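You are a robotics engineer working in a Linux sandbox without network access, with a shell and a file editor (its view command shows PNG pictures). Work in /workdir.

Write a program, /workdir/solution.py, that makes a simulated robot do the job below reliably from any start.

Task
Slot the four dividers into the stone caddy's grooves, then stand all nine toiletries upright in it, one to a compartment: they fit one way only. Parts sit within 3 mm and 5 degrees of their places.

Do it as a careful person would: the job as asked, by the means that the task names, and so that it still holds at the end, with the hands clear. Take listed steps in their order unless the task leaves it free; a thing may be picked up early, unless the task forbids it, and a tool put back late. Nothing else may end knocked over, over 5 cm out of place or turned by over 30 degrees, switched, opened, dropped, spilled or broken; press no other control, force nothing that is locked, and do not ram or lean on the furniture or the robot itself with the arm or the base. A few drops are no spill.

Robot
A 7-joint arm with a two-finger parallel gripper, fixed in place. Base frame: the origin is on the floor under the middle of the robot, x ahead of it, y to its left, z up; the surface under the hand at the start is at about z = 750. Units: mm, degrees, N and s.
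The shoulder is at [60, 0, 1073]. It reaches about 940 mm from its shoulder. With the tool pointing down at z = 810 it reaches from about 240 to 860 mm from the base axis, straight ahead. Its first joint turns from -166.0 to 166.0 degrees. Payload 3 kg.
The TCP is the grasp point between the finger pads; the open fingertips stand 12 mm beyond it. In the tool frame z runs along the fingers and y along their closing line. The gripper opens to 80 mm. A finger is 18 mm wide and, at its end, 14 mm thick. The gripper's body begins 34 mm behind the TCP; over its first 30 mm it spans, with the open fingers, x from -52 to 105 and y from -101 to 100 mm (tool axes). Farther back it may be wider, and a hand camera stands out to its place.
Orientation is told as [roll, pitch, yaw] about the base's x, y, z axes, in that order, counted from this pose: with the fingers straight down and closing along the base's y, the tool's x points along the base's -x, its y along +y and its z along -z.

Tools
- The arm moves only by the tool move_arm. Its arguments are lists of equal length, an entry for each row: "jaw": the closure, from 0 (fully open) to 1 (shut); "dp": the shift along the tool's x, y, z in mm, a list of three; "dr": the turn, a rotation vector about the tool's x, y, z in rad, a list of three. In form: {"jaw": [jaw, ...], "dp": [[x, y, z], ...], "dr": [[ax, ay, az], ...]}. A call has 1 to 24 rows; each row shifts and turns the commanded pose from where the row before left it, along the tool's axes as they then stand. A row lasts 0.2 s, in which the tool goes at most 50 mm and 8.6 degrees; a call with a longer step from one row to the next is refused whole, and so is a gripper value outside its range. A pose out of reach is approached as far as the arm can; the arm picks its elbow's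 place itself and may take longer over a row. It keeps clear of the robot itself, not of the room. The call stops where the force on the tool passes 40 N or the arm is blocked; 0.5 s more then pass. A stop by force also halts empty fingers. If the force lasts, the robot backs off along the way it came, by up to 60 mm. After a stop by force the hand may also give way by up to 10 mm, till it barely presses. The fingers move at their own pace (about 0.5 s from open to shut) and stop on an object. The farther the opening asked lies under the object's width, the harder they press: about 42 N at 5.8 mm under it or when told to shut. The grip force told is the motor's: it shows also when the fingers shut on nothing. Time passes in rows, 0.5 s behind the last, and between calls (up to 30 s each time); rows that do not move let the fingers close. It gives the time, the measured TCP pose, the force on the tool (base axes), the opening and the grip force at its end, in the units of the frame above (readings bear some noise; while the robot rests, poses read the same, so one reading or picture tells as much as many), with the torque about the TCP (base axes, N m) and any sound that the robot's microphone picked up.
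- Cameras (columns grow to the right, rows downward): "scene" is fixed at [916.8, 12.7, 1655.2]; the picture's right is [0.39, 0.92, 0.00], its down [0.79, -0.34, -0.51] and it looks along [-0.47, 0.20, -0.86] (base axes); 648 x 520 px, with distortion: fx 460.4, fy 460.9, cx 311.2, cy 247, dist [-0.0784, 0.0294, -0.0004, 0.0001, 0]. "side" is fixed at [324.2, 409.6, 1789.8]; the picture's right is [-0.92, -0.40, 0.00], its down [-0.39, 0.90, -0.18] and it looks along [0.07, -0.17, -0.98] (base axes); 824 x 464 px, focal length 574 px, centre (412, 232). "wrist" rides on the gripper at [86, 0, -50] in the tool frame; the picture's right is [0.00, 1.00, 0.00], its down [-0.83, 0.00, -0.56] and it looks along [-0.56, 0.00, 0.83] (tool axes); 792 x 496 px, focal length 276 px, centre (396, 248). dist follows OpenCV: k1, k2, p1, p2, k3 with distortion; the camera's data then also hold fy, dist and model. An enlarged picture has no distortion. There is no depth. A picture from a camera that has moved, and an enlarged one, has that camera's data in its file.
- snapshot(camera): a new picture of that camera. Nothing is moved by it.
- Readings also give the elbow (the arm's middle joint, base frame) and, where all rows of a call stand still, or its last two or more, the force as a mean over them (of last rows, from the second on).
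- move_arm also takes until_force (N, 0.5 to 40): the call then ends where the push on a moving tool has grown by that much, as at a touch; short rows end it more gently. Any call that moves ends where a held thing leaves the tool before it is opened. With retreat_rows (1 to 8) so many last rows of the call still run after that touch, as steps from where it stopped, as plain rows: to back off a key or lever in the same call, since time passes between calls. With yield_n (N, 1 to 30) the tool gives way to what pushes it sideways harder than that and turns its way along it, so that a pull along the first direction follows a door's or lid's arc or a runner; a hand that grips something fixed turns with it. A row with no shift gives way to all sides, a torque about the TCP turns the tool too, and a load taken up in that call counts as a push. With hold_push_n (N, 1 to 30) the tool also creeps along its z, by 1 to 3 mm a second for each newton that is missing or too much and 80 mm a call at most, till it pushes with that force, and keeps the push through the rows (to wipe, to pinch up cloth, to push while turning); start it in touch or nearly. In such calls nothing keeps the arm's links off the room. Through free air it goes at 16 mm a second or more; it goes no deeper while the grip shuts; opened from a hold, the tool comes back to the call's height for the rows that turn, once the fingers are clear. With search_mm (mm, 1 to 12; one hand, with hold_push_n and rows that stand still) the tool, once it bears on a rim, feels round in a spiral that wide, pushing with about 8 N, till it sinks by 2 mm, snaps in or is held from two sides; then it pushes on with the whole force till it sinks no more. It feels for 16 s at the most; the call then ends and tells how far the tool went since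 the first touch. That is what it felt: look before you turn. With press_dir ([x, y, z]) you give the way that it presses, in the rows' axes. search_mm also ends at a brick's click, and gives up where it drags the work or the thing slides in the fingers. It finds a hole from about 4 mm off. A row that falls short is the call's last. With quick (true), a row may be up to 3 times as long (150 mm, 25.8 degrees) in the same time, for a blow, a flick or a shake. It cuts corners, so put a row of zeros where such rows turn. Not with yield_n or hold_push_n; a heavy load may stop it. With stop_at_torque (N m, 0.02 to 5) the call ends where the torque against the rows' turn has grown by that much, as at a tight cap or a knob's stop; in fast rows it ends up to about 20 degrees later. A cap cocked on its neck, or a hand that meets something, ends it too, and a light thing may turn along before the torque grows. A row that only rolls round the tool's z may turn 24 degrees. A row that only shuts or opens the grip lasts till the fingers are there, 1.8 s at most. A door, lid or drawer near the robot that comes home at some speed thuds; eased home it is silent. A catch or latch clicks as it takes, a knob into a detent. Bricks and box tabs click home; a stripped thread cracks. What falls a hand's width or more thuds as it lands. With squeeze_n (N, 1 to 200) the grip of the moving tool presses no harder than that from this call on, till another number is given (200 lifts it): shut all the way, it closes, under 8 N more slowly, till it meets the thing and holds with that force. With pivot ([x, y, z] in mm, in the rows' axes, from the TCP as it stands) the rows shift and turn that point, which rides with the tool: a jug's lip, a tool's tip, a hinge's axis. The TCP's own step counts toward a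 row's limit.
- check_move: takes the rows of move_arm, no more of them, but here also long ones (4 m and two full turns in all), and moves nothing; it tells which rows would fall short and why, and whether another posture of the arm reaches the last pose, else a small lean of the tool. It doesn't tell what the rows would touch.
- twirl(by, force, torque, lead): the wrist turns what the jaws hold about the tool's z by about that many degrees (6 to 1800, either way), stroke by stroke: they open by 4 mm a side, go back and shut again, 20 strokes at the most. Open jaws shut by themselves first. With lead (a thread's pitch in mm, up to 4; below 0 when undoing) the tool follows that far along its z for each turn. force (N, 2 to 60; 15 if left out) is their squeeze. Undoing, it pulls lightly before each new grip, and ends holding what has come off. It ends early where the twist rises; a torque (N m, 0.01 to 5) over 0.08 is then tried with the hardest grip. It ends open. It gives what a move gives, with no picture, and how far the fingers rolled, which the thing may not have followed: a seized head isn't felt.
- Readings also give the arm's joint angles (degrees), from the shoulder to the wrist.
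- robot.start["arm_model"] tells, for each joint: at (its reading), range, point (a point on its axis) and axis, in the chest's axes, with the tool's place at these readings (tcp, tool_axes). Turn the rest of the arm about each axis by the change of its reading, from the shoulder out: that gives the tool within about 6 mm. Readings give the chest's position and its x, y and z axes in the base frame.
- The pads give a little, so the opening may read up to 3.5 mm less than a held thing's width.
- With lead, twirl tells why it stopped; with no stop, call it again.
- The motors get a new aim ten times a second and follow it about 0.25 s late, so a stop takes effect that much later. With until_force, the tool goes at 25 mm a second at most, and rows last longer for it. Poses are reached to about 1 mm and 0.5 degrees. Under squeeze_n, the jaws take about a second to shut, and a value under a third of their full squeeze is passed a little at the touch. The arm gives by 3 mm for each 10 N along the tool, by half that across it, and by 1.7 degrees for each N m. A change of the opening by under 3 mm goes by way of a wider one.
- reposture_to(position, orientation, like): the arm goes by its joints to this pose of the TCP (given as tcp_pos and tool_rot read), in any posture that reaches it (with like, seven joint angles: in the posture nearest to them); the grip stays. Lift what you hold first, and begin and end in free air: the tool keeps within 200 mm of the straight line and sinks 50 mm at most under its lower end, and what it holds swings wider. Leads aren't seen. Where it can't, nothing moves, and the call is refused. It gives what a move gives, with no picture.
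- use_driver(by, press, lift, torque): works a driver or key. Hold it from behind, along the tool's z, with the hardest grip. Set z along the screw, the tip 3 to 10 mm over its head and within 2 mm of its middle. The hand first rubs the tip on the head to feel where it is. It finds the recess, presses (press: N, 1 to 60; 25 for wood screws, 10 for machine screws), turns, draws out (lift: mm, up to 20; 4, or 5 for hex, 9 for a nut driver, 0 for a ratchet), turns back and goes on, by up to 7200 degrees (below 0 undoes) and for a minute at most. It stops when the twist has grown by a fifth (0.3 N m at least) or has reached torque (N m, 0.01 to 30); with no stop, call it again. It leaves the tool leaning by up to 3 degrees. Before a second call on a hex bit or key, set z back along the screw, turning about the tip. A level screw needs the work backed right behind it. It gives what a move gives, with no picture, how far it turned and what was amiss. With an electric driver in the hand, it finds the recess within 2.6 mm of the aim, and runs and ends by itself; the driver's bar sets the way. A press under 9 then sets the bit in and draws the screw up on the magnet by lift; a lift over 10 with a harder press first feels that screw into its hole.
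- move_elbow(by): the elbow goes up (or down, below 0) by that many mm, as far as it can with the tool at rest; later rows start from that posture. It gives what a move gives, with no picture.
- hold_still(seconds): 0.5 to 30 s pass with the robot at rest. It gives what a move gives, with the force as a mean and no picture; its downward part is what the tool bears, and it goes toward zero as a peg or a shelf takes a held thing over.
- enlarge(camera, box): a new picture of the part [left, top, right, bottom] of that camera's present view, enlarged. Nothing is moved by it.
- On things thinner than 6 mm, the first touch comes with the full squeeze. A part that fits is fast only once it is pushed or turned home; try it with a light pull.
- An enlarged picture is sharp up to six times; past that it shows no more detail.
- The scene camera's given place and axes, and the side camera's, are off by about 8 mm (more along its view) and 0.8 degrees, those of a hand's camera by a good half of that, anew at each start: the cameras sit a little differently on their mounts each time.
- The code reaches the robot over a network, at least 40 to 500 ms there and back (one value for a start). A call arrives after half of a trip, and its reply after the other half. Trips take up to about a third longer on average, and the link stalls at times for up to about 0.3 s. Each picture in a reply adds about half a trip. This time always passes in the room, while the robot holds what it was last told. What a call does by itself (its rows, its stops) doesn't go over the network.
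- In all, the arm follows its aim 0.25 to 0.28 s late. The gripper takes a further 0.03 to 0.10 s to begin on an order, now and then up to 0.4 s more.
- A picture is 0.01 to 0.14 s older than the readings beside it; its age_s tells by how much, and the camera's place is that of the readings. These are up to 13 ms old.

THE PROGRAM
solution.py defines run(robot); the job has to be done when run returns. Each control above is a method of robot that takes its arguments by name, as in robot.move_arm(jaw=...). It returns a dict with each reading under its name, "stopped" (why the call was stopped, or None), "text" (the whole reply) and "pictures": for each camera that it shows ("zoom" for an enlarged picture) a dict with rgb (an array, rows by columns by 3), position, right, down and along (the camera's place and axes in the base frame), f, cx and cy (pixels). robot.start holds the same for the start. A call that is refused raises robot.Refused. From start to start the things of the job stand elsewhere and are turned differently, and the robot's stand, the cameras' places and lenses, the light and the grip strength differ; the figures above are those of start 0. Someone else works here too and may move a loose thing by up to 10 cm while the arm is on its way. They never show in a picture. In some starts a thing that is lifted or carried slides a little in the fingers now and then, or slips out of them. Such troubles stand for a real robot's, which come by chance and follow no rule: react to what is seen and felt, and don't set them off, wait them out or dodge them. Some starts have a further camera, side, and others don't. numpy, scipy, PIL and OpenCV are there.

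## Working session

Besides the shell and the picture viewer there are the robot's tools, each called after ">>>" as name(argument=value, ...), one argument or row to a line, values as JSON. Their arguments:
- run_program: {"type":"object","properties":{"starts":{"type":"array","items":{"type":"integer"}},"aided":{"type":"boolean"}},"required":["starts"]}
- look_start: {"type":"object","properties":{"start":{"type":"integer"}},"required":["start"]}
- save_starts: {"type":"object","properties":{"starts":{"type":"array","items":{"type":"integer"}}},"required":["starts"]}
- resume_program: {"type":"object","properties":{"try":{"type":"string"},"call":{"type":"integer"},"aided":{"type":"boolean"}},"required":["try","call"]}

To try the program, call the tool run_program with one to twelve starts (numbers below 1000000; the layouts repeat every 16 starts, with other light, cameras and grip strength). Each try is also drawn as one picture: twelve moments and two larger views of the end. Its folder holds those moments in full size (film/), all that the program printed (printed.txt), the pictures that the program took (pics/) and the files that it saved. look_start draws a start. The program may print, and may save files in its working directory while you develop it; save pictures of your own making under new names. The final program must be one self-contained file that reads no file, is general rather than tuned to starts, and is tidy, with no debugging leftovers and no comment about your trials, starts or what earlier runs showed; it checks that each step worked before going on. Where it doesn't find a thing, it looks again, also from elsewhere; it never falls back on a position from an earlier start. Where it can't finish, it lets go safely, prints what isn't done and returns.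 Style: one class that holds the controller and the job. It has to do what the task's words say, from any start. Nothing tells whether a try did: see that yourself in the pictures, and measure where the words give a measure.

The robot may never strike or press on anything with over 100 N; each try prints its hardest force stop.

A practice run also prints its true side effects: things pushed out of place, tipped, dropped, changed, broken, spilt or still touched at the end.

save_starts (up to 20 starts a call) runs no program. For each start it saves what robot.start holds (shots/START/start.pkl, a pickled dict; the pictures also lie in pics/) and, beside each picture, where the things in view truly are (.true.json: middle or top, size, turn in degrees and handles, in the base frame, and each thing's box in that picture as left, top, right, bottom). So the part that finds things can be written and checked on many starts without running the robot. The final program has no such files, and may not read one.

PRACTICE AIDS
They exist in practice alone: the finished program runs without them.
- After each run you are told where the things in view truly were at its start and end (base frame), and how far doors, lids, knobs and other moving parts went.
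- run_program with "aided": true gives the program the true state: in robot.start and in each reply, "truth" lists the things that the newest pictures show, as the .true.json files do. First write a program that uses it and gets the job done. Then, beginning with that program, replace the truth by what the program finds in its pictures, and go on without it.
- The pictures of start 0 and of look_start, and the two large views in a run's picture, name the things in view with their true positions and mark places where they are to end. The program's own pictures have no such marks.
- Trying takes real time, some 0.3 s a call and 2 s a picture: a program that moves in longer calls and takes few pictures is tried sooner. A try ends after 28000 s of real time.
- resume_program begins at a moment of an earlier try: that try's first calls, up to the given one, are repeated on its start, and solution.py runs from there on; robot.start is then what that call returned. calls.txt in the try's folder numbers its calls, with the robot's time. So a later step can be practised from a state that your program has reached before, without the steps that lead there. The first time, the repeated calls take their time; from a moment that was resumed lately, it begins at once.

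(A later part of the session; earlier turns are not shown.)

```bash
    def picture(self, points=None):
        """A picture from the wrist, enlarged round the points if any are given."""
        if points is None:
            view = make_view(self.robot.snapshot(camera="wrist")["pictures"]["wrist"])
        else:
            wide = make_view(self.robot.start["pictures"]["wrist"])
            wide.camera = self.tool @ WRIST_CAMERA @ self.mount
            pixels = project(wide, points)
            middle = np.clip((pixels.min(0) + pixels.max(0)) / 2, 50, wide.size - 50)
            half = wide.size * np.clip(((np.ptp(pixels, axis=0) + 40) / wide.size).max(), 0.2, 1) / 2
            corner = np.clip(middle - half, 0, wide.size - 2 * half)
            box = [int(value) for value in (*corner, *(corner + 2 * half))]
            view = make_view(self.robot.enlarge(camera="wrist", box=box)["pictures"]["zoom"])
        self.tool = view.told @ inv(WRIST_CAMERA)
        view.hand = [(self.tool, part) for part in fingers(self.width) + PALM[:1]]
        return self.calibrated(view)

    def calibrated(self, view):
        view.camera, view.stone, view.maps = view.told @ self.mount, self.stone, {}
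        return view

    def look_from(self, eye, target, heading, points=None):
        """Picture the target from the eye's place, or as near to it as the arm gets."""
        yaw = bearing(target - self.shoulder) + heading
        ahead = apply(turn("z", -yaw), target - eye)
        tilt = np.clip(25 - np.degrees(np.arctan2(ahead[0], -ahead[2])), -25, 22)
        tool = placed(turn("z", yaw) @ turn("y", tilt) @ DOWN, WRIST_CAMERA[:3, 3], eye)
        self.travel(self.within_reach(tool, EASY_SPAN - 10))
        return self.picture(points)

    def overview(self, forward=-160.0, height=400.0, sweep=(0, -230, 230)):
        """Pictures that cover the board and the table round it."""
        self.set_opening(FULL_OPENING)
        views = []
        for x in sweep:
            eye = apply(self.caddy, (x, forward, height))
            target = apply(self.caddy, (x, forward + 70, 0))
            heading = bearing(self.caddy[:3, 1]) - bearing(target - self.shoulder)
            views.append(self.look_from(eye, target, (heading + 180) % 360 - 180))
        return views

    def fit_caddy(self, view, guess, radius):
        """The caddy as one view shows it within `radius` of a guess: pose, support, matches."""
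        rims = [rim_edges(outer) for outer in (False, True)]
        grey = cv2.GaussianBlur(np.log(view.rgb.mean(2) + 10), (0, 0),
                                0.7 * pixels_per_mm(view, guess[:3, 3]))
        slope = np.hypot(*np.gradient(grey))
        slope = np.minimum(slope, np.percentile(slope, 97))
        slope = cv2.GaussianBlur(slope, (0, 0), pixels_per_mm(view, guess[:3, 3]))
        points = np.vstack([rim[0] for rim in rims])[::4]
        grid = np.arange(-radius, radius + 1, 2.0)
        offsets, best = lattice(grid, grid, [0]), (-1, None)
        for yaw in np.linspace(-radius / 5, radius / 5, 7):
            for rise in (-8, 0, 8):
                pose = guess @ shift(0, 0, rise) @ turn("z", yaw)
                fit = sample(slope, project(view, apply(pose, points) + offsets[:, None])).mean(1)
                if fit.max() > best[0]:
                    best = fit.max(), shift(offsets[fit.argmax()]) @ pose

        def matcher(pose, reach):
            matches = []
            for points, directions in rims if reach > 1 else rims[:1]:
                points, eye = apply(pose, points), view.camera[:3, 3]
                normals = unit(np.cross(directions @ pose[:3, :3].T, points - eye))
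                clear = ~screened(eye, points, view.hand, 3.0)
                pixels = max(2, round(reach * pixels_per_mm(view, pose[:3, 3])))
                matches.append(match_edges(view, points[clear], normals[clear], pixels))
            return matches

        return fit_pose(matcher, best[1], apply(best[1], (0, 0, RIM)), np.eye(3),
                        (9, 9, 9, 1, 1, 5), (4, 3, 2, 1, 0.6))

    def calibrate(self, sightings):
        """Solve for the caddy's pose and the camera's mount from (pose, matches) of many views."""
        guess, drift = self.caddy, np.zeros(10)
        prior = np.diag(np.array([6, 6, 8, 0.6, 0.6, 0.6, 50, 50, 50, 10.0]) ** -2)
        for scale in (50, 20, 5, 2, 1, 0.7, 0.7, 0.7):
            rows = []
            for pose, match in sightings:
                camera = self.calibrated(match.view).camera
                points = apply(self.caddy @ inv(pose), match.points)
                miss, gradient = misses(match, points)
                swing = np.radians(np.cross(points - camera[:3, 3], gradient))
                twist = np.radians(np.cross(points - self.caddy[:3, 3], gradient))
                rows.append(np.c_[miss, -gradient @ camera[:3, :3], -swing @ camera[:3, :3],
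                                  gradient, twist[:, 2]])
            rows = np.vstack(rows)
            drift += robust_step(rows[:, 0], rows[:, 1:], scale, drift, prior)
            self.mount = shift(drift[:3]) @ spin(drift[3:6])
            self.caddy = shift(drift[6:9]) @ guess @ turn("z", drift[9])
        return np.median(np.abs(rows[:, 0]))

    def find_caddy(self):
        """Locate the caddy, and calibrate the wrist camera on it.  Returns overview pictures."""
        views = [make_view(picture) for picture in self.robot.start["pictures"].values()]
        for attempt in range(6):
            self.mount, self.caddy = np.eye(4), board_guesses(views)[attempt % 3]
            views.append(self.overview(sweep=(0,))[0])
            if self.study_caddy(views[-1]):
                return self.calibrated(views[-1])
        return None

    def study_caddy(self, wide):
        pose, support, matches = max(
            (self.fit_caddy(wide, self.caddy @ turn("z", yaw), 40) for yaw in (0, 180)),
            key=lambda fit: fit[1])
        if support < 0.6:
            return False
        self.caddy = (shift(*pose[:2, 3], TABLE_Z + BOARD_THICKNESS)
                      @ turn("z", bearing(pose[:3, 0])))
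        sightings = [(pose, matches[0])]
        rim = apply(self.caddy, rim_edges(True)[0])
        target = apply(self.caddy, (0, 0, RIM))
        facing = bearing(target - self.shoulder)
        for heading, back, height in ((-80, 130, 190), (-75, 10, 250), (0, 150, 170),
                                      (0, 20, 240), (80, 130, 190), (85, 10, 250)):
            eye = target + apply(turn("z", facing + heading), (-back, 0, height))
            view = self.look_from(eye, target, heading, rim)
            pose, support, matches = self.fit_caddy(view, self.caddy, 20)
            if support > 0.55:
                sightings.append((pose, matches[0]))
        if len(sightings) < 5 or self.calibrate(sightings) > 0.6:
            return False
        band = apply(self.caddy, rim_edges(True)[0] * (0.96, 0.96, 1))
        self.stone = np.median(sample(wide.rgb, project(self.calibrated(wide), band)), 0)
        return True

    def ground(self, points):
        """The height of the table, the board or the caddy's floor under each point."""
        local = apply(inv(self.caddy), points)[..., :2]
        on_board = (np.abs(local - BOARD_MIDDLE) < BOARD_HALF).all(-1)
        in_caddy = (np.abs(local) < OUTER_HALF).all(-1)
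        return self.caddy[2, 3] + np.where(in_caddy, FLOOR, np.where(on_board, 0, -BOARD_THICKNESS))

    def screens(self, view, thing):
        """What may hide a thing in a view, as (pose, solid)."""
        return (view.hand + [(self.caddy, wall) for wall in CADDY_WALLS]
                + [(other.pose, part) for other in self.things
                   if other is not thing and other.pose is not None for part in other.parts])

    def fit_thing(self, thing, pose, views, spread, reaches, frame=None):
        """Fit a thing's outline; `spread` is in the base's axes, or about the given frame."""
        screens = [self.screens(view, thing) for view in views]

        def matcher(pose, reach):
            matches = []
            for view, around in zip(views, screens):
                scale = pixels_per_mm(view, pose[:3, 3])
                for part, points, normals in visible_outlines(view, thing, pose,
                                                              max(1.0, 3 / scale), around):
                    if len(points):
                        matches.append(match_edges(view, points, normals,
                                                   max(2, round(reach * scale)), part.colour))
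            return matches

        if frame is None:
            frame = shift(apply(pose, thing.parts[0].mid))
        return fit_pose(matcher, pose, frame[:3, 3], frame[:3, :3], spread, reaches)[:2]

    def agreement(self, thing, poses, views, offsets=np.zeros((1, 3)), careful=True):
        """How well the views show the thing, from 0 to 1, for each pose (rows) and offset.

        Also returns the length of outline in sight.  If `careful`, other things may hide it.
        """
        total, count = np.zeros((2, len(poses), len(offsets)))
        for view in views:
            around = self.screens(view, thing) if careful else []
            for row, pose in enumerate(poses):
                for part, points, normals in visible_outlines(view, thing, pose, 5.0, around):
                    if len(points):
                        marks, seen = outline_marks(view, part, points + offsets[:, None], normals)
                        weight = 1.0 if part is thing.parts[0] else 0.6
                        total[row] += weight * marks.sum(1)
                        count[row] += weight * seen.sum(1)
        return total / (count + 3), 5.0 * count

    def colour_spots(self, thing, views):
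        """The likeliest places of a toiletry's body: blobs of its colour and size in all views."""
        cells = apply(self.caddy, lattice(*[np.arange(*span, 6.0) for span in SEARCH_AREA.T],
                                          np.arange(0, 80, 10.0)))
        body = thing.parts[0]
        total, count = np.zeros((2, len(cells)))
        for view in views:
            blob = likeness(view, body.colour)
            if body.colour == "white":
                blob = blob * ramp(balanced(view).min(2), 0.8, 1.4).astype(np.float32)
            size = body.half.prod() ** (1 / 3) * pixels_per_mm(view, self.caddy[:3, 3])
            blob = cv2.GaussianBlur(blob, (0, 0), 0.5 * size) - cv2.GaussianBlur(blob, (0, 0), 2 * size)
            pixels = project(view, cells)
            seen = sample(unobstructed(view), pixels)
            total += seen * np.sqrt(np.maximum(sample(blob, pixels), 0))
            count += seen
        merit = total / np.maximum(count + 0.5, 2)
        for _ in range(5):
            if merit.max() < 0.15:
                return
            spot = cells[merit.argmax()]
            yield spot
            merit[norm(cells[:, :2] - spot[:2], axis=1) < 35] = 0

    def resting_poses(self, thing, spot, views):
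        """The ways a toiletry can stand or lie with its body where the views see the spot."""
        body = thing.parts[0]
        turns = [turn("z", yaw) for yaw in range(0, 180, 180 if thing.round else 10)]
        turns += [turn("z", yaw) @ turn("x", 90) @ turn("z", roll)
                  for roll in ((0,) if thing.round else (0, 90))
                  for yaw in range(0, 360 if len(thing.parts) > 1 else 180, 10)]
        sight = unit(np.mean([unit(view.camera[:3, 3] - spot) for view in views], 0))
        poses = []
        for pose in turns:
            middle, above = spot, np.abs(pose[2, :3]) @ body.half
            for _ in range(2):
                middle = spot + sight * (self.ground(middle) + above - spot[2]) / sight[2]
            poses.append(placed(pose, body.mid, middle))
        return poses

    def best_fit(self, thing, poses, views, radius, spread):
        """Try the poses shifted about by up to `radius`, and refine the best: (merit, pose)."""
        grid = np.arange(-radius, radius + 1, 3.0)
        offsets = lattice(grid, grid, [0])
        marks = self.agreement(thing, poses, views, offsets, careful=False)[0]
        fits = []
        for row in np.argsort(-marks.max(1))[:3]:
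            pose = shift(offsets[marks[row].argmax()]) @ poses[row]
            pose, support = self.fit_thing(thing, pose, views, spread, (5, 4, 3, 2, 1))
            fits.append((self.agreement(thing, [pose], views)[0].item() * support, pose))
        return max(fits, key=lambda fit: fit[0])

    def find_toiletry(self, thing, views):
        best = (0.0, None)
        for spot in self.colour_spots(thing, views):
            fit = self.best_fit(thing, self.resting_poses(thing, spot, views), views, 12,
                                (8, 8, 4, 4, 4, 15))
            best = max(best, fit, key=lambda fit: fit[0])
            if best[0] > 0.6:
                break
        if best[0] > 0.35:
            thing.pose = best[1]
            thing.way_known = len(thing.parts) > 1 or abs(thing.pose[2, 2]) > 0.8
        return best[0]

    def wooden_strips(self, views, level, width):
        """Strips of wood at a height over the board: (middle, direction's bearing, length)."""
        step = 2.0
        axes = [np.arange(*span, step) for span in SEARCH_AREA.T]
        cells = apply(self.caddy, lattice(*axes, [level]))
        total, count = np.zeros((2, len(cells)), np.float32)
        for view in views:
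            pixels = project(view, cells)
            seen = sample(unobstructed(view), pixels)
            total += seen * sample(likeness(view, "wood"), pixels)
            count += seen
        wood = ((total / np.maximum(count, 1.5)) ** 2).reshape(len(axes[0]), -1)
        local = lattice(np.arange(-45, 46) * step, np.arange(-45, 46) * step, [0])
        merit, way = np.zeros((2, *wood.shape), np.float32)
        for yaw in np.arange(0, 180, 2.0):
            along, across = np.abs(apply(turn("z", -yaw), local)[:, :2].T)
            inside = (along < 68) & (across < width / 2)
            beside = (along < 68) & (np.abs(across - width / 2 - 10) < 2)
            kernel = (inside / inside.sum() - beside / beside.sum()).reshape(91, 91)
            response = cv2.filter2D(wood, -1, kernel.astype(np.float32))
            way[response > merit] = yaw
            merit = np.maximum(merit, response)
        merit, way = merit.ravel(), way.ravel() + bearing(self.caddy[:3, 0])
        for _ in range(10):
            best = merit.argmax()
            if merit[best] < 0.25:
                return
            strip = shift(cells[best]) @ turn("z", way[best])
            yield strip
            merit[(np.abs(apply(inv(strip), cells)[:, :2]) < (90, width / 2 + 9)).all(1)] = 0

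    def find_dividers(self, views):
        """Find the dividers whose poses aren't known."""
        for strip in self.wooden_strips(views, DIVIDER_HEIGHT - 1, DIVIDER_THICKNESS):
            missing = {thing.name: thing for thing in self.dividers if thing.pose is None}
            if not missing:
                return
            if any(gaps(thing.parts, apply(inv(thing.pose), strip[None, :3, 3]))[0] < 8
                   for thing in self.dividers if thing.pose is not None):
                continue
            pose = strip @ shift(0, 0, 1 - DIVIDER_HEIGHT)
            ends = self.strip_ends(views, pose)
            for thing in missing.values():
                if abs(ends[1] - ends[0] - 2 * thing.parts[0].half[0]) < 7:
                    merit, fitted = self.best_fit(thing, [pose @ shift(sum(ends) / 2, 0, 0)],
                                                  views, 3, (4, 4, 1, 1, 1, 3))
                    if merit > 0.35:
                        thing.pose, thing.way_known = fitted, False

    def strip_ends(self, views, pose):
        """How far the top of a divider runs to either side of the pose's origin."""
        along = np.arange(-130, 131.0)
        points = apply(pose, lattice(along, (-2, 0, 2), [DIVIDER_HEIGHT - 1]))
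        total, count = np.zeros((2, len(along)))
        for view in views:
            pixels = project(view, points).reshape(-1, 3, 2)
            seen = sample(unobstructed(view), pixels[:, 1])
            total += seen * sample(likeness(view, "wood"), pixels).max(1)
            count += seen
        gain = np.cumsum(total / np.maximum(count, 1) - 0.75)
        return along[gain[:90].argmin()] + 0.5, along[170 + gain[170:].argmax()] + 0.5
E
cat > build.sh <<'E'
#!/bin/bash
cd /workdir; cat src/[a-z]_*.py > main.py
if [ "$1" = final ]; then cp main.py solution.py; else cat main.py dev_tail.py > solution.py; fi
E
chmod +x build.sh; touch dev_tail.py; ./build.sh
cat > t_see.py <<'E'
import pickle,time,sys,numpy as np,cv2,mont
from main import *
np.set_printoptions(precision=2,suppress=True,linewidth=170)
class J(CaddyJob):
    def __init__(s):
        s.mount=np.eye(4); s.stone=np.ones(3); s.dividers,s.toiletries=make_dividers(),make_toiletries(); s.things=s.dividers+s.toiletries; s.width=80
    def mk(s,pic):
        v=make_view(pic); s.tool=v.told@inv(WRIST_CAMERA); v.hand=[(s.tool,p) for p in fingers(s.width)+PALM[:1]]; return s.calibrated(v)
if __name__=='__main__':
  for s in (0,6,9):
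    T,C,by,L=pickle.load(open(f'runs/005_start{s}/log.pkl','rb')); j=J()
    V=[(l[0],j.mk(list(l[3]['pictures'].values())[0])) for l in L[:8]]
    j.caddy=shift(C+[12,-15,0])@turn('z',by+3); t=time.time(); S=[]
    for tag,v in V:
        pose,sup,m=j.fit_caddy(v,j.caddy,40 if tag=='survey' else 24); print('%.2f'%sup,end=' '); S.append((pose,m[0]))
    print('flip %.2f'%j.fit_caddy(V[0][1],j.caddy@turn('z',180),40)[1],j.calibrate(S),j.mount[:3,3],turn_of(j.mount),j.caddy[:3,3]-C,bearing(j.caddy[:3,0])-by,time.time()-t)
    band=apply(j.caddy,rim_edges(True)[0]*(0.96,0.96,1)); j.stone=np.median(sample(V[0][1].rgb,project(j.calibrated(V[0][1]),band)),0)
    W=[j.calibrated(v) for tag,v in V[:3]]; t=time.time()
    j.find_dividers(W); print('div',time.time()-t,[None if d.pose is None else np.r_[apply(inv(j.caddy),d.pose[:3,3]),bearing(d.pose[:3,0])-by].round(1).tolist() for d in j.dividers])
    for th in j.toiletries:
        t=time.time(); m=j.find_toiletry(th,W); tr=[x for x in T if x['name']==th.name][0]
        if th.pose is None: print(th.name,'LOST',m); continue
        print('  %-18s %.2f'%(th.name,m),apply(th.pose,(0,0,th.height/2))-tr['centre'],'tilt %.1f/%d yaw %.1f/%d  %.1fs'%(angle_between(th.pose[:3,2],UP),tr['tilt'],bearing(th.pose[:3,0])%180,tr['yaw']%180,time.time()-t))
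  for s in range(16):
    st=pickle.load(open(f'shots/{s}/start.pkl','rb')); import json
    d=json.load(open(f'shots/{s}/pics/000_side.true.json'))['things'][0]; C=apply(shift(d['centre'])@turn('z',d['yaw']),(100,164,-15)); t=time.time()
    g=board_guesses([make_view(st['pictures'][c]) for c in ('scene','wrist')])[0]
    print(s,(g[:2,3]-C[:2]).round(),round(bearing(g[:3,0])-d['yaw']),'%.1fs'%(time.time()-t),end=' | ')
E
python3 t_see.py
```

```text
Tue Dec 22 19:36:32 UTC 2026
0.98 0.97 0.96 0.97 0.95 0.95 0.99 0.98 flip 0.75 0.1871791797150179 [ 0.21 -4.95 -0.39] [-0.1   0.02  0.37] [-0.47  0.46 -0.57] 0.006655630091700004 1.5474810600280762
div 0.6810455322265625 [[100.0, -121.8, 0.0, -0.0], [-99.5, -164.2, 0.0, 0.0], None, None]
  cold cream jar     0.76 [-0.22  0.27 -0.85] tilt 0.8/0 yaw 0.7/135  0.4s
  lip balm           0.60 [-0.91  0.57 -0.75] tilt 1.6/0 yaw 177.3/156  0.3s
  soap carton        0.89 [-0.14  0.1  -0.08] tilt 0.2/0 yaw 79.3/79  0.3s
  cotton bud box     0.87 [-0.49  0.61  0.14] tilt 0.3/0 yaw 130.6/130  0.3s
  nail polish        0.77 [-0.89  0.   -0.56] tilt 0.4/0 yaw 134.9/134  0.4s
  scent bottle       0.63 [-0.79 -0.63 -0.18] tilt 0.4/0 yaw 110.9/110  0.5s
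  rose water bottle  0.57 [-0.48 -0.02 -0.52] tilt 0.5/0 yaw 158.8/158  2.1s
  talc tin           0.70 [-0.63  0.45 -0.26] tilt 0.3/0 yaw 139.2/140  0.6s
hair oil bottle LOST 0.27814005655903457
0.97 0.89 0.95 0.95 0.94 0.94 0.96 0.96 flip 0.74 0.19128845118838655 [-2.62 -3.33 -3.64] [ 0.31 -0.21  0.19] [-0.21  0.35 -0.51] -0.02391027145699809 1.2061100006103516
div 0.6774048805236816 [[99.7, -121.1, 0.0, -0.0], [-100.7, -164.0, 0.0, 0.0], [99.7, -164.0, 0.1, -0.1], [-100.2, -121.5, 0.1, 0.2]]
  cold cream jar     0.94 [-0.87  0.43  0.05] tilt 0.3/0 yaw 179.8/111  0.2s
  lip balm           0.74 [-0.26  1.13  0.71] tilt 1.1/0 yaw 179.1/151  0.3s
  soap carton        0.86 [ 0.   -0.11  0.26] tilt 0.3/0 yaw 149.7/150  0.8s
  cotton bud box     0.89 [ 0.26  0.16 -0.68] tilt 0.2/0 yaw 166.6/167  0.3s
  nail polish        0.77 [-0.36 -0.33 -0.12] tilt 0.4/0 yaw 104.3/104  0.4s
  scent bottle       0.49 [-0.72  1.03 -0.54] tilt 90.7/90 yaw 9.2/146  2.1s
  rose water bottle  0.43 [ 0.27  0.12 -0.99] tilt 0.7/0 yaw 5.2/6  2.3s
  talc tin           0.66 [-0.6   0.62  0.69] tilt 0.1/0 yaw 29.2/29  1.1s
hair oil bottle LOST 0.1514218868384895
0.98 0.95 0.97 0.97 0.95 0.95 0.98 0.98 flip 0.78 0.33194972415060287 [0.55 0.39 9.61] [ 0.42  0.1  -0.2 ] [-0.52 -0.06 -1.09] -0.060389182815946185 1.4872751235961914
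div 0.6249628067016602 [[98.4, -120.7, -0.0, 0.0], [-101.2, -164.2, 0.0, -0.0], None, [-101.0, -120.8, -0.0, -0.0]]
  cold cream jar     0.80 [-0.64 -0.3  -1.4 ] tilt 2.0/0 yaw 179.7/129  0.2s
  lip balm           0.49 [-0.79  2.08 -3.27] tilt 91.4/90 yaw 38.2/39  0.9s
  soap carton        0.91 [-0.19  0.52 -1.01] tilt 0.3/0 yaw 138.8/139  0.3s
  cotton bud box     0.63 [ 0.56 -0.33 -1.51] tilt 0.5/0 yaw 21.1/17  0.3s
  nail polish        0.64 [-0.18  0.55 -1.71] tilt 0.6/0 yaw 3.4/1  0.5s
  scent bottle       0.68 [-0.68  0.85 -2.15] tilt 0.4/0 yaw 102.6/104  0.6s
  rose water bottle  0.67 [ 1.59  0.84 -2.9 ] tilt 0.7/0 yaw 150.6/152  0.9s
  talc tin           0.60 [-0.51  0.63 -1.63] tilt 0.3/0 yaw 45.8/46  2.3s
  hair oil bottle    0.66 [-0.23  1.52 -2.12] tilt 0.4/0 yaw 178.1/73  0.4s
0 [-9. -0.] 1 3.9s | 1 [ 8. -8.] 1 3.8s | 2 [-190.  305.] -156 3.8s | 3 [-13.  -3.] 1 3.8s | 4 [12. 19.] 1 3.7s | 5 [-12.   3.] 1 3.7s | 6 [11. -5.] 1 3.7s | 7 [-8.  1.] 1 3.6s | 8 [ 4. 11.] -4 3.7s | 9 [19.  5.] 1 3.5s | 10 [-10.  -2.] 1 3.7s | 11 [ 0. -0.] 1 3.5s | 12 [-12.  27.] 5 4.0s | 13 [-3. -2.] 1 3.6s | 14 [  1. -16.] 1 3.7s | 15 [-7.  9.] 1 3.7s | 
```

```bash
cd /workdir && ls -la . src && cat src/a_geom.py
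```

```text
.:
total 152
drwxr-xr-x  8 agent agent  4096 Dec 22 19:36 .
drwxr-xr-x 22 root  root   4096 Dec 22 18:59 ..
-rw-r--r--  1 agent agent  1773 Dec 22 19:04 base.py
-rwxr-xr-x  1 agent agent   151 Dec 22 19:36 build.sh
-rw-r--r--  1 agent agent  1307 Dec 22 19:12 calib.pkl
-rw-r--r--  1 agent agent     0 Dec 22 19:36 dev_tail.py
-rw-r--r--  1 agent agent 39597 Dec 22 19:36 main.py
-rw-r--r--  1 agent agent   505 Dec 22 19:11 mont.py
drwxr-xr-x  2 agent agent  4096 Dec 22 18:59 pics
drwxr-xr-x  9 agent agent  4096 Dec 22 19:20 runs
-rw-r--r--  1 agent agent  3634 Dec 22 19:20 shapefit.py
drwxr-xr-x 18 agent agent  4096 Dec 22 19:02 shots
-rw-r--r--  1 agent agent 39597 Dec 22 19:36 solution.py
drwxr-xr-x  2 agent agent  4096 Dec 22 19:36 src
drwxr-xr-x  3 agent agent  4096 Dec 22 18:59 start0
-rw-r--r--  1 agent agent  2248 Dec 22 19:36 t_see.py
-rw-r--r--  1 agent agent   657 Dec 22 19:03 tab.py
drwxr-xr-x  2 agent agent  4096 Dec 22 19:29 v
-rw-r--r--  1 agent agent  4480 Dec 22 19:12 vis0.py

src:
total 52
drwxr-xr-x 2 agent agent  4096 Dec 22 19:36 .
drwxr-xr-x 8 agent agent  4096 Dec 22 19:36 ..
-rw-r--r-- 1 agent agent 11530 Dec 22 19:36 a_geom.py
-rw-r--r-- 1 agent agent 10765 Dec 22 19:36 b_vision.py
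-rw-r--r-- 1 agent agent 17302 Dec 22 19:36 c_see.py
"""Slot four dividers into the stone caddy, then stand nine toiletries in its compartments.

Everything is located by fitting its known shape to the wrist camera's pictures.  A pose is a
4 x 4 matrix in the base frame; lengths are in mm and angles in degrees.  The caddy's frame has x
along its long side, y away from the dividers' racks, and z = 0 on the work board.
"""
from types import SimpleNamespace as Record

import cv2
import numpy as np
from numpy.linalg import inv, norm
from scipy.spatial.transform import Rotation

# The work board and the caddy.
TABLE_Z = 750.0
BOARD_THICKNESS = 9.0
BOARD_MIDDLE, BOARD_HALF = np.array([0.0, -50.0]), np.array([290.0, 140.0])
OUTER_HALF, INNER_HALF = np.array([85.0, 77.0]), np.array([73.0, 65.0])
FLOOR, RIM = 10.0, 40.0
GROOVES = ((-25.0, 39.0), (-35.0, 9.0))
GROOVE_MOUTH, GROOVE_DEPTH = 7.7, 5.0
DIVIDER_THICKNESS, DIVIDER_HEIGHT, CHAMFER = 4.0, 30.0, 1.5
DIVIDER_LENGTHS = (155.0, 139.0)
NOTCH_WIDTH = 5.0

# Regions round the caddy, as lower and upper corner: where loose things are looked for, and
# where the hand may go.
SEARCH_AREA = np.array([[-470.0, -215.0], [490.0, 250.0]])
HAND_AREA = np.array([[-492.0, -420.0], [500.0, 262.0]])

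# name: footprint, is round, body's height, edge radius, colour, cap's (diameter, top, colour)
TOILETRIES = {
    "cold cream jar": ((51, 51), True, 50, 2.0, "white", None),
    "lip balm": ((25, 25), True, 44, 2.0, "blue", (25, 64, "gold")),
    "soap carton": ((29, 51), False, 70, 0.8, "orange", None),
    "cotton bud box": ((43, 51), False, 80, 1.0, "teal", None),
    "nail polish": ((29, 37), False, 42, 4.5, "purple", (15, 80, "white")),
    "scent bottle": ((43, 25), False, 62, 3.5, "yellow", (18, 90, "gold")),
    "rose water bottle": ((57, 25), False, 78, 4.5, "red", (20, 102, "white")),
    "talc tin": ((57, 37), False, 98, 5.0, "pink", (26, 114, "white")),
    "hair oil bottle": ((37, 37), True, 96, 4.0, "green", (20, 120, "yellow")),
}

# colour: hue, its tolerance, least and most saturation, with the caddy's stone taken as grey
COLOURS = {
    "white": (0, 900, -1.0, 0.24), "blue": (218, 28, 0.28, 2.0), "gold": (36, 24, 0.45, 2.0),
    "orange": (24, 14, 0.60, 2.0), "teal": (180, 32, 0.25, 2.0), "purple": (287, 32, 0.28, 2.0),
    "yellow": (46, 13, 0.60, 2.0), "red": (358, 15, 0.55, 2.0), "pink": (342, 27, 0.20, 0.58),
    "green": (112, 38, 0.30, 2.0), "wood": (25, 18, 0.33, 2.0),
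}

# The arm: shoulder to elbow, elbow to wrist, and from the wrist across and along the tool's axis.
UPPER_ARM, FOREARM, WRIST_OFFSET, TOOL_LENGTH = 326.6, 392.8, 88.0, 207.0
UPPER_ARM_BEND, FOREARM_BEND = 14.6, 12.1
EASY_SPAN, FULL_SPAN = 704.0, 718.5
ROLL_RANGE = (-200.0, 110.0)
FULL_OPENING = 80.0
UP = np.array([0.0, 0.0, 1.0])
DOWN = np.diag([-1.0, 1.0, -1.0, 1.0])


# ---------------------------------------------------------------- poses and solids

def shift(*offset):
    pose = np.eye(4)
    pose[:3, 3] = np.ravel(offset)
    return pose


def spin(vector):
    """The turn by a rotation vector in degrees."""
    pose = np.eye(4)
    pose[:3, :3] = cv2.Rodrigues(np.radians(np.asarray(vector, float)))[0]
    return pose


def turn(axis, degrees):
    return spin(np.eye(3)["xyz".index(axis)] * degrees)


def turn_of(pose):
    """The rotation vector of a pose, in degrees."""
    return Rotation.from_matrix(pose[:3, :3]).as_rotvec(degrees=True)


def apply(pose, points):
    return np.asarray(points, float) @ pose[:3, :3].T + pose[:3, 3]


def unit(vectors):
    return vectors / (norm(vectors, axis=-1, keepdims=True) + 1e-12)


def raised(pose, height):
    return shift(0, 0, height) @ pose


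def placed(pose, point, where):
    """The pose shifted so that its own `point` comes to lie at `where`."""
    return shift(where - apply(pose, point)) @ pose


def angle_between(a, b):
    return np.degrees(np.arccos(np.clip(np.sum(a * b, axis=-1), -1, 1)))


def bearing(vector):
    return np.degrees(np.arctan2(vector[1], vector[0]))


def ramp(value, zero, one):
    return np.clip((value - zero) / (one - zero), 0, 1)


def lattice(*axes):
    """Every combination of the given coordinates, the first one running slowest."""
    return np.stack(np.meshgrid(*axes, indexing="ij"), -1).reshape(-1, len(axes)).astype(float)


def solid(x, y, z, round=False, edge=0.0, colour=None):
    """A box, or a cylinder along z, given by its extents; `core` is it without the edge radius."""
    low, high = np.array([sorted(x), sorted(y), sorted(z)], float).T
    mid, half = (low + high) / 2, (high - low) / 2
    if round:
        angles = np.radians(np.arange(0, 360, 7.5))
        corners = np.array([(np.cos(a), np.sin(a), end) for a in angles for end in (-1, 1)])
    else:
        corners = lattice((-1, 1), (-1, 1), (-1, 1))
    return Record(mid=mid, half=half, round=round, edge=edge, colour=colour,
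                  core=mid + corners * (half - edge))


def skin(part):
    """Points at most 7 mm apart all over a solid."""
    points = lattice(*[np.linspace(-1, 1, int(half / 3.5) + 2) for half in part.half])
    points = points[np.abs(points).max(1) == 1]
    if part.round:
        points[:, :2] = unit(points[:, :2]) * np.abs(points[:, :2]).max(1, keepdims=True)
    return part.mid + points * part.half


def gaps(parts, points):
    """How far each point is at least from the solids; below zero inside them."""
    least = np.full(len(points), np.inf)
    for part in parts:
        offset = np.abs(points - part.mid)
        if part.round:
            offset[:, :2] = np.hypot(offset[:, :1], offset[:, 1:2])
        least = np.minimum(least, (offset - part.half).max(1))
    return least


def screened(eye, points, screens, margin):
    """Which points are hidden from the eye by the screens, a list of (pose, solid)."""
    if not screens or not len(points):
        return np.zeros(len(points), bool)
    frames = np.array([shift(-part.mid) @ inv(pose) for pose, part in screens])
    half = np.array([part.half for _, part in screens])[:, None] + margin
    rounds = np.array([part.round for _, part in screens])
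    start = (frames[:, :3, :3] @ eye + frames[:, :3, 3])[:, None]
    ray = (points - eye) @ frames[:, :3, :3].transpose(0, 2, 1) + 1e-9
    enter, leave = (-np.sign(ray) * half - start) / ray, (np.sign(ray) * half - start) / ray
    if rounds.any():
        foot, along = start[rounds, :, :2], ray[rounds, :, :2]
        a, b = (along ** 2).sum(2), (foot * along).sum(2)
        root = np.sqrt(np.maximum(b * b - a * ((foot ** 2).sum(2) - half[rounds, :, 0] ** 2), 0))
        enter[rounds, :, :2] = ((-b - root) / a)[..., None]
        leave[rounds, :, :2] = ((-b + root) / a)[..., None]
    enter, leave = enter.max(2), leave.min(2)
    return ((enter < leave) & (leave > 0) & (enter < 1 - 1.5 / norm(points - eye, axis=1))).any(0)


def fingers(opening):
    """The fingers' solids in the tool's frame."""
    steps = ((0, 14, -8, 12, 9), (6, 21, -21, -8, 10), (12, 27, -34, -18, 11))
    return [solid((-wide, wide), (side * (opening / 2 + inner), side * (opening / 2 + outer)),
                  (back, front))
            for side in (-1, 1) for inner, outer, back, front, wide in steps]


# The rest of the hand in the tool's frame: palm, its back, block, camera, stalk and wrist.
PALM = [solid((-25, 25), (-102, 102), (-60, -34)), solid((-32, 32), (-104, 104), (-125, -60)),
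        solid((-52, -25), (-18, 18), (-98, -52)), solid((76, 116), (-15, 15), (-86, -46)),
        solid((25, 80), (-6, 6), (-110, -68)), solid((-50, 50), (-50, 50), (-260, -105))]
WRIST_CAMERA = shift(86.2, 0, -49.5) @ turn("y", -34.2) @ turn("z", 90)
CADDY_WALLS = (
    [solid((s * INNER_HALF[0], s * OUTER_HALF[0]), (-OUTER_HALF[1], OUTER_HALF[1]), (0, RIM))
     for s in (-1, 1)]
    + [solid((-OUTER_HALF[0], OUTER_HALF[0]), (s * INNER_HALF[1], s * OUTER_HALF[1]), (0, RIM))
       for s in (-1, 1)])


def rim_edges(outer):
    """Points and directions along the caddy's rim: inside and round the grooves, or outside."""
    points, directions = [], []
    for axis in (0, 1):
        end, wall = (OUTER_HALF if outer else INNER_HALF)[[axis, 1 - axis]]
        corners = [(-end, wall)]
        for groove in () if outer else GROOVES[axis]:
            left, right = groove - GROOVE_MOUTH / 2, groove + GROOVE_MOUTH / 2
            corners += [(left, wall), (left, wall + GROOVE_DEPTH),
                        (right, wall + GROOVE_DEPTH), (right, wall)]
        for side in (-1, 1):
            line = (np.array(corners + [(end, wall)]) * (1, side))[:, [axis, 1 - axis]]
            for a, b in zip(line, line[1:]):
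                length = norm(b - a)
                for along in np.linspace(1.5, length - 1.5, max(2, int(length / 2.5))):
                    points.append([*(a + unit(b - a) * along), RIM])
                    directions.append([*unit(b - a), 0])
    return np.array(points), np.array(directions)


def compartments(axis):
    """The middle and the width of the caddy's three columns (axis 0) or rows (axis 1)."""
    first, second = GROOVES[axis]
    half = DIVIDER_THICKNESS / 2
    spans = ((-INNER_HALF[axis], first - half), (first + half, second - half),
             (second + half, INNER_HALF[axis]))
    return [((low + high) / 2, high - low) for low, high in spans]


def make_thing(name, parts, round, seats, notches=()):
    """A loose thing: its frame stands under its foot, `seats` are its places in the caddy."""
    return Record(name=name, parts=parts, round=round, seats=seats, notches=notches,
                  height=parts[-1].mid[2] + parts[-1].half[2],
                  skin=np.vstack([skin(part) for part in parts]),
                  pose=None, way_known=False, setbacks=0)


def make_dividers():
    """The long dividers, which go in first with their notches up, and then the short ones."""
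    dividers = []
    for axis, (name, length) in enumerate(zip(("long", "short"), DIVIDER_LENGTHS)):
        end, half = length / 2, DIVIDER_THICKNESS / 2
        body = solid((-end, end), (-half, half), (0, DIVIDER_HEIGHT), colour="wood")
        body.core = np.vstack([
            lattice((-end, end), (-half, half), (CHAMFER, DIVIDER_HEIGHT - CHAMFER)),
            lattice((CHAMFER - end, end - CHAMFER), (-half, half), (0, DIVIDER_HEIGHT))])
        seats = [shift(0, groove, FLOOR) if axis == 0 else shift(groove, 0, FLOOR) @ turn("z", 90)
                 for groove in GROOVES[1 - axis]]
        notch_level = DIVIDER_HEIGHT * (0.75, 0.25)[axis]
        notches = [np.array([groove, 0, notch_level]) for groove in GROOVES[axis]]
        dividers += [make_thing(name + " divider", [body], False, seats, notches) for _ in seats]
    return dividers


def make_toiletries():
    """The toiletries, shortest first, each with the tightest compartment that takes it."""
    toiletries = []
    for name, ((width, depth), round, height, edge, colour, cap) in TOILETRIES.items():
        parts = [solid((-width / 2, width / 2), (-depth / 2, depth / 2), (0, height),
                       round, edge, colour)]
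        if cap:
            across = (-cap[0] / 2, cap[0] / 2)
            parts.append(solid(across, across, (height, cap[1]), True, 1.2, cap[2]))
        x, y = (min((room, middle) for middle, room in compartments(axis) if room > size)[1]
                for axis, size in enumerate((width, depth)))
        seats = [shift(x, y, FLOOR) @ turn("z", yaw) for yaw in range(0, 360, 15 if round else 180)]
        toiletries.append(make_thing(name, parts, round, seats))
    return sorted(toiletries, key=lambda thing: thing.height)
```

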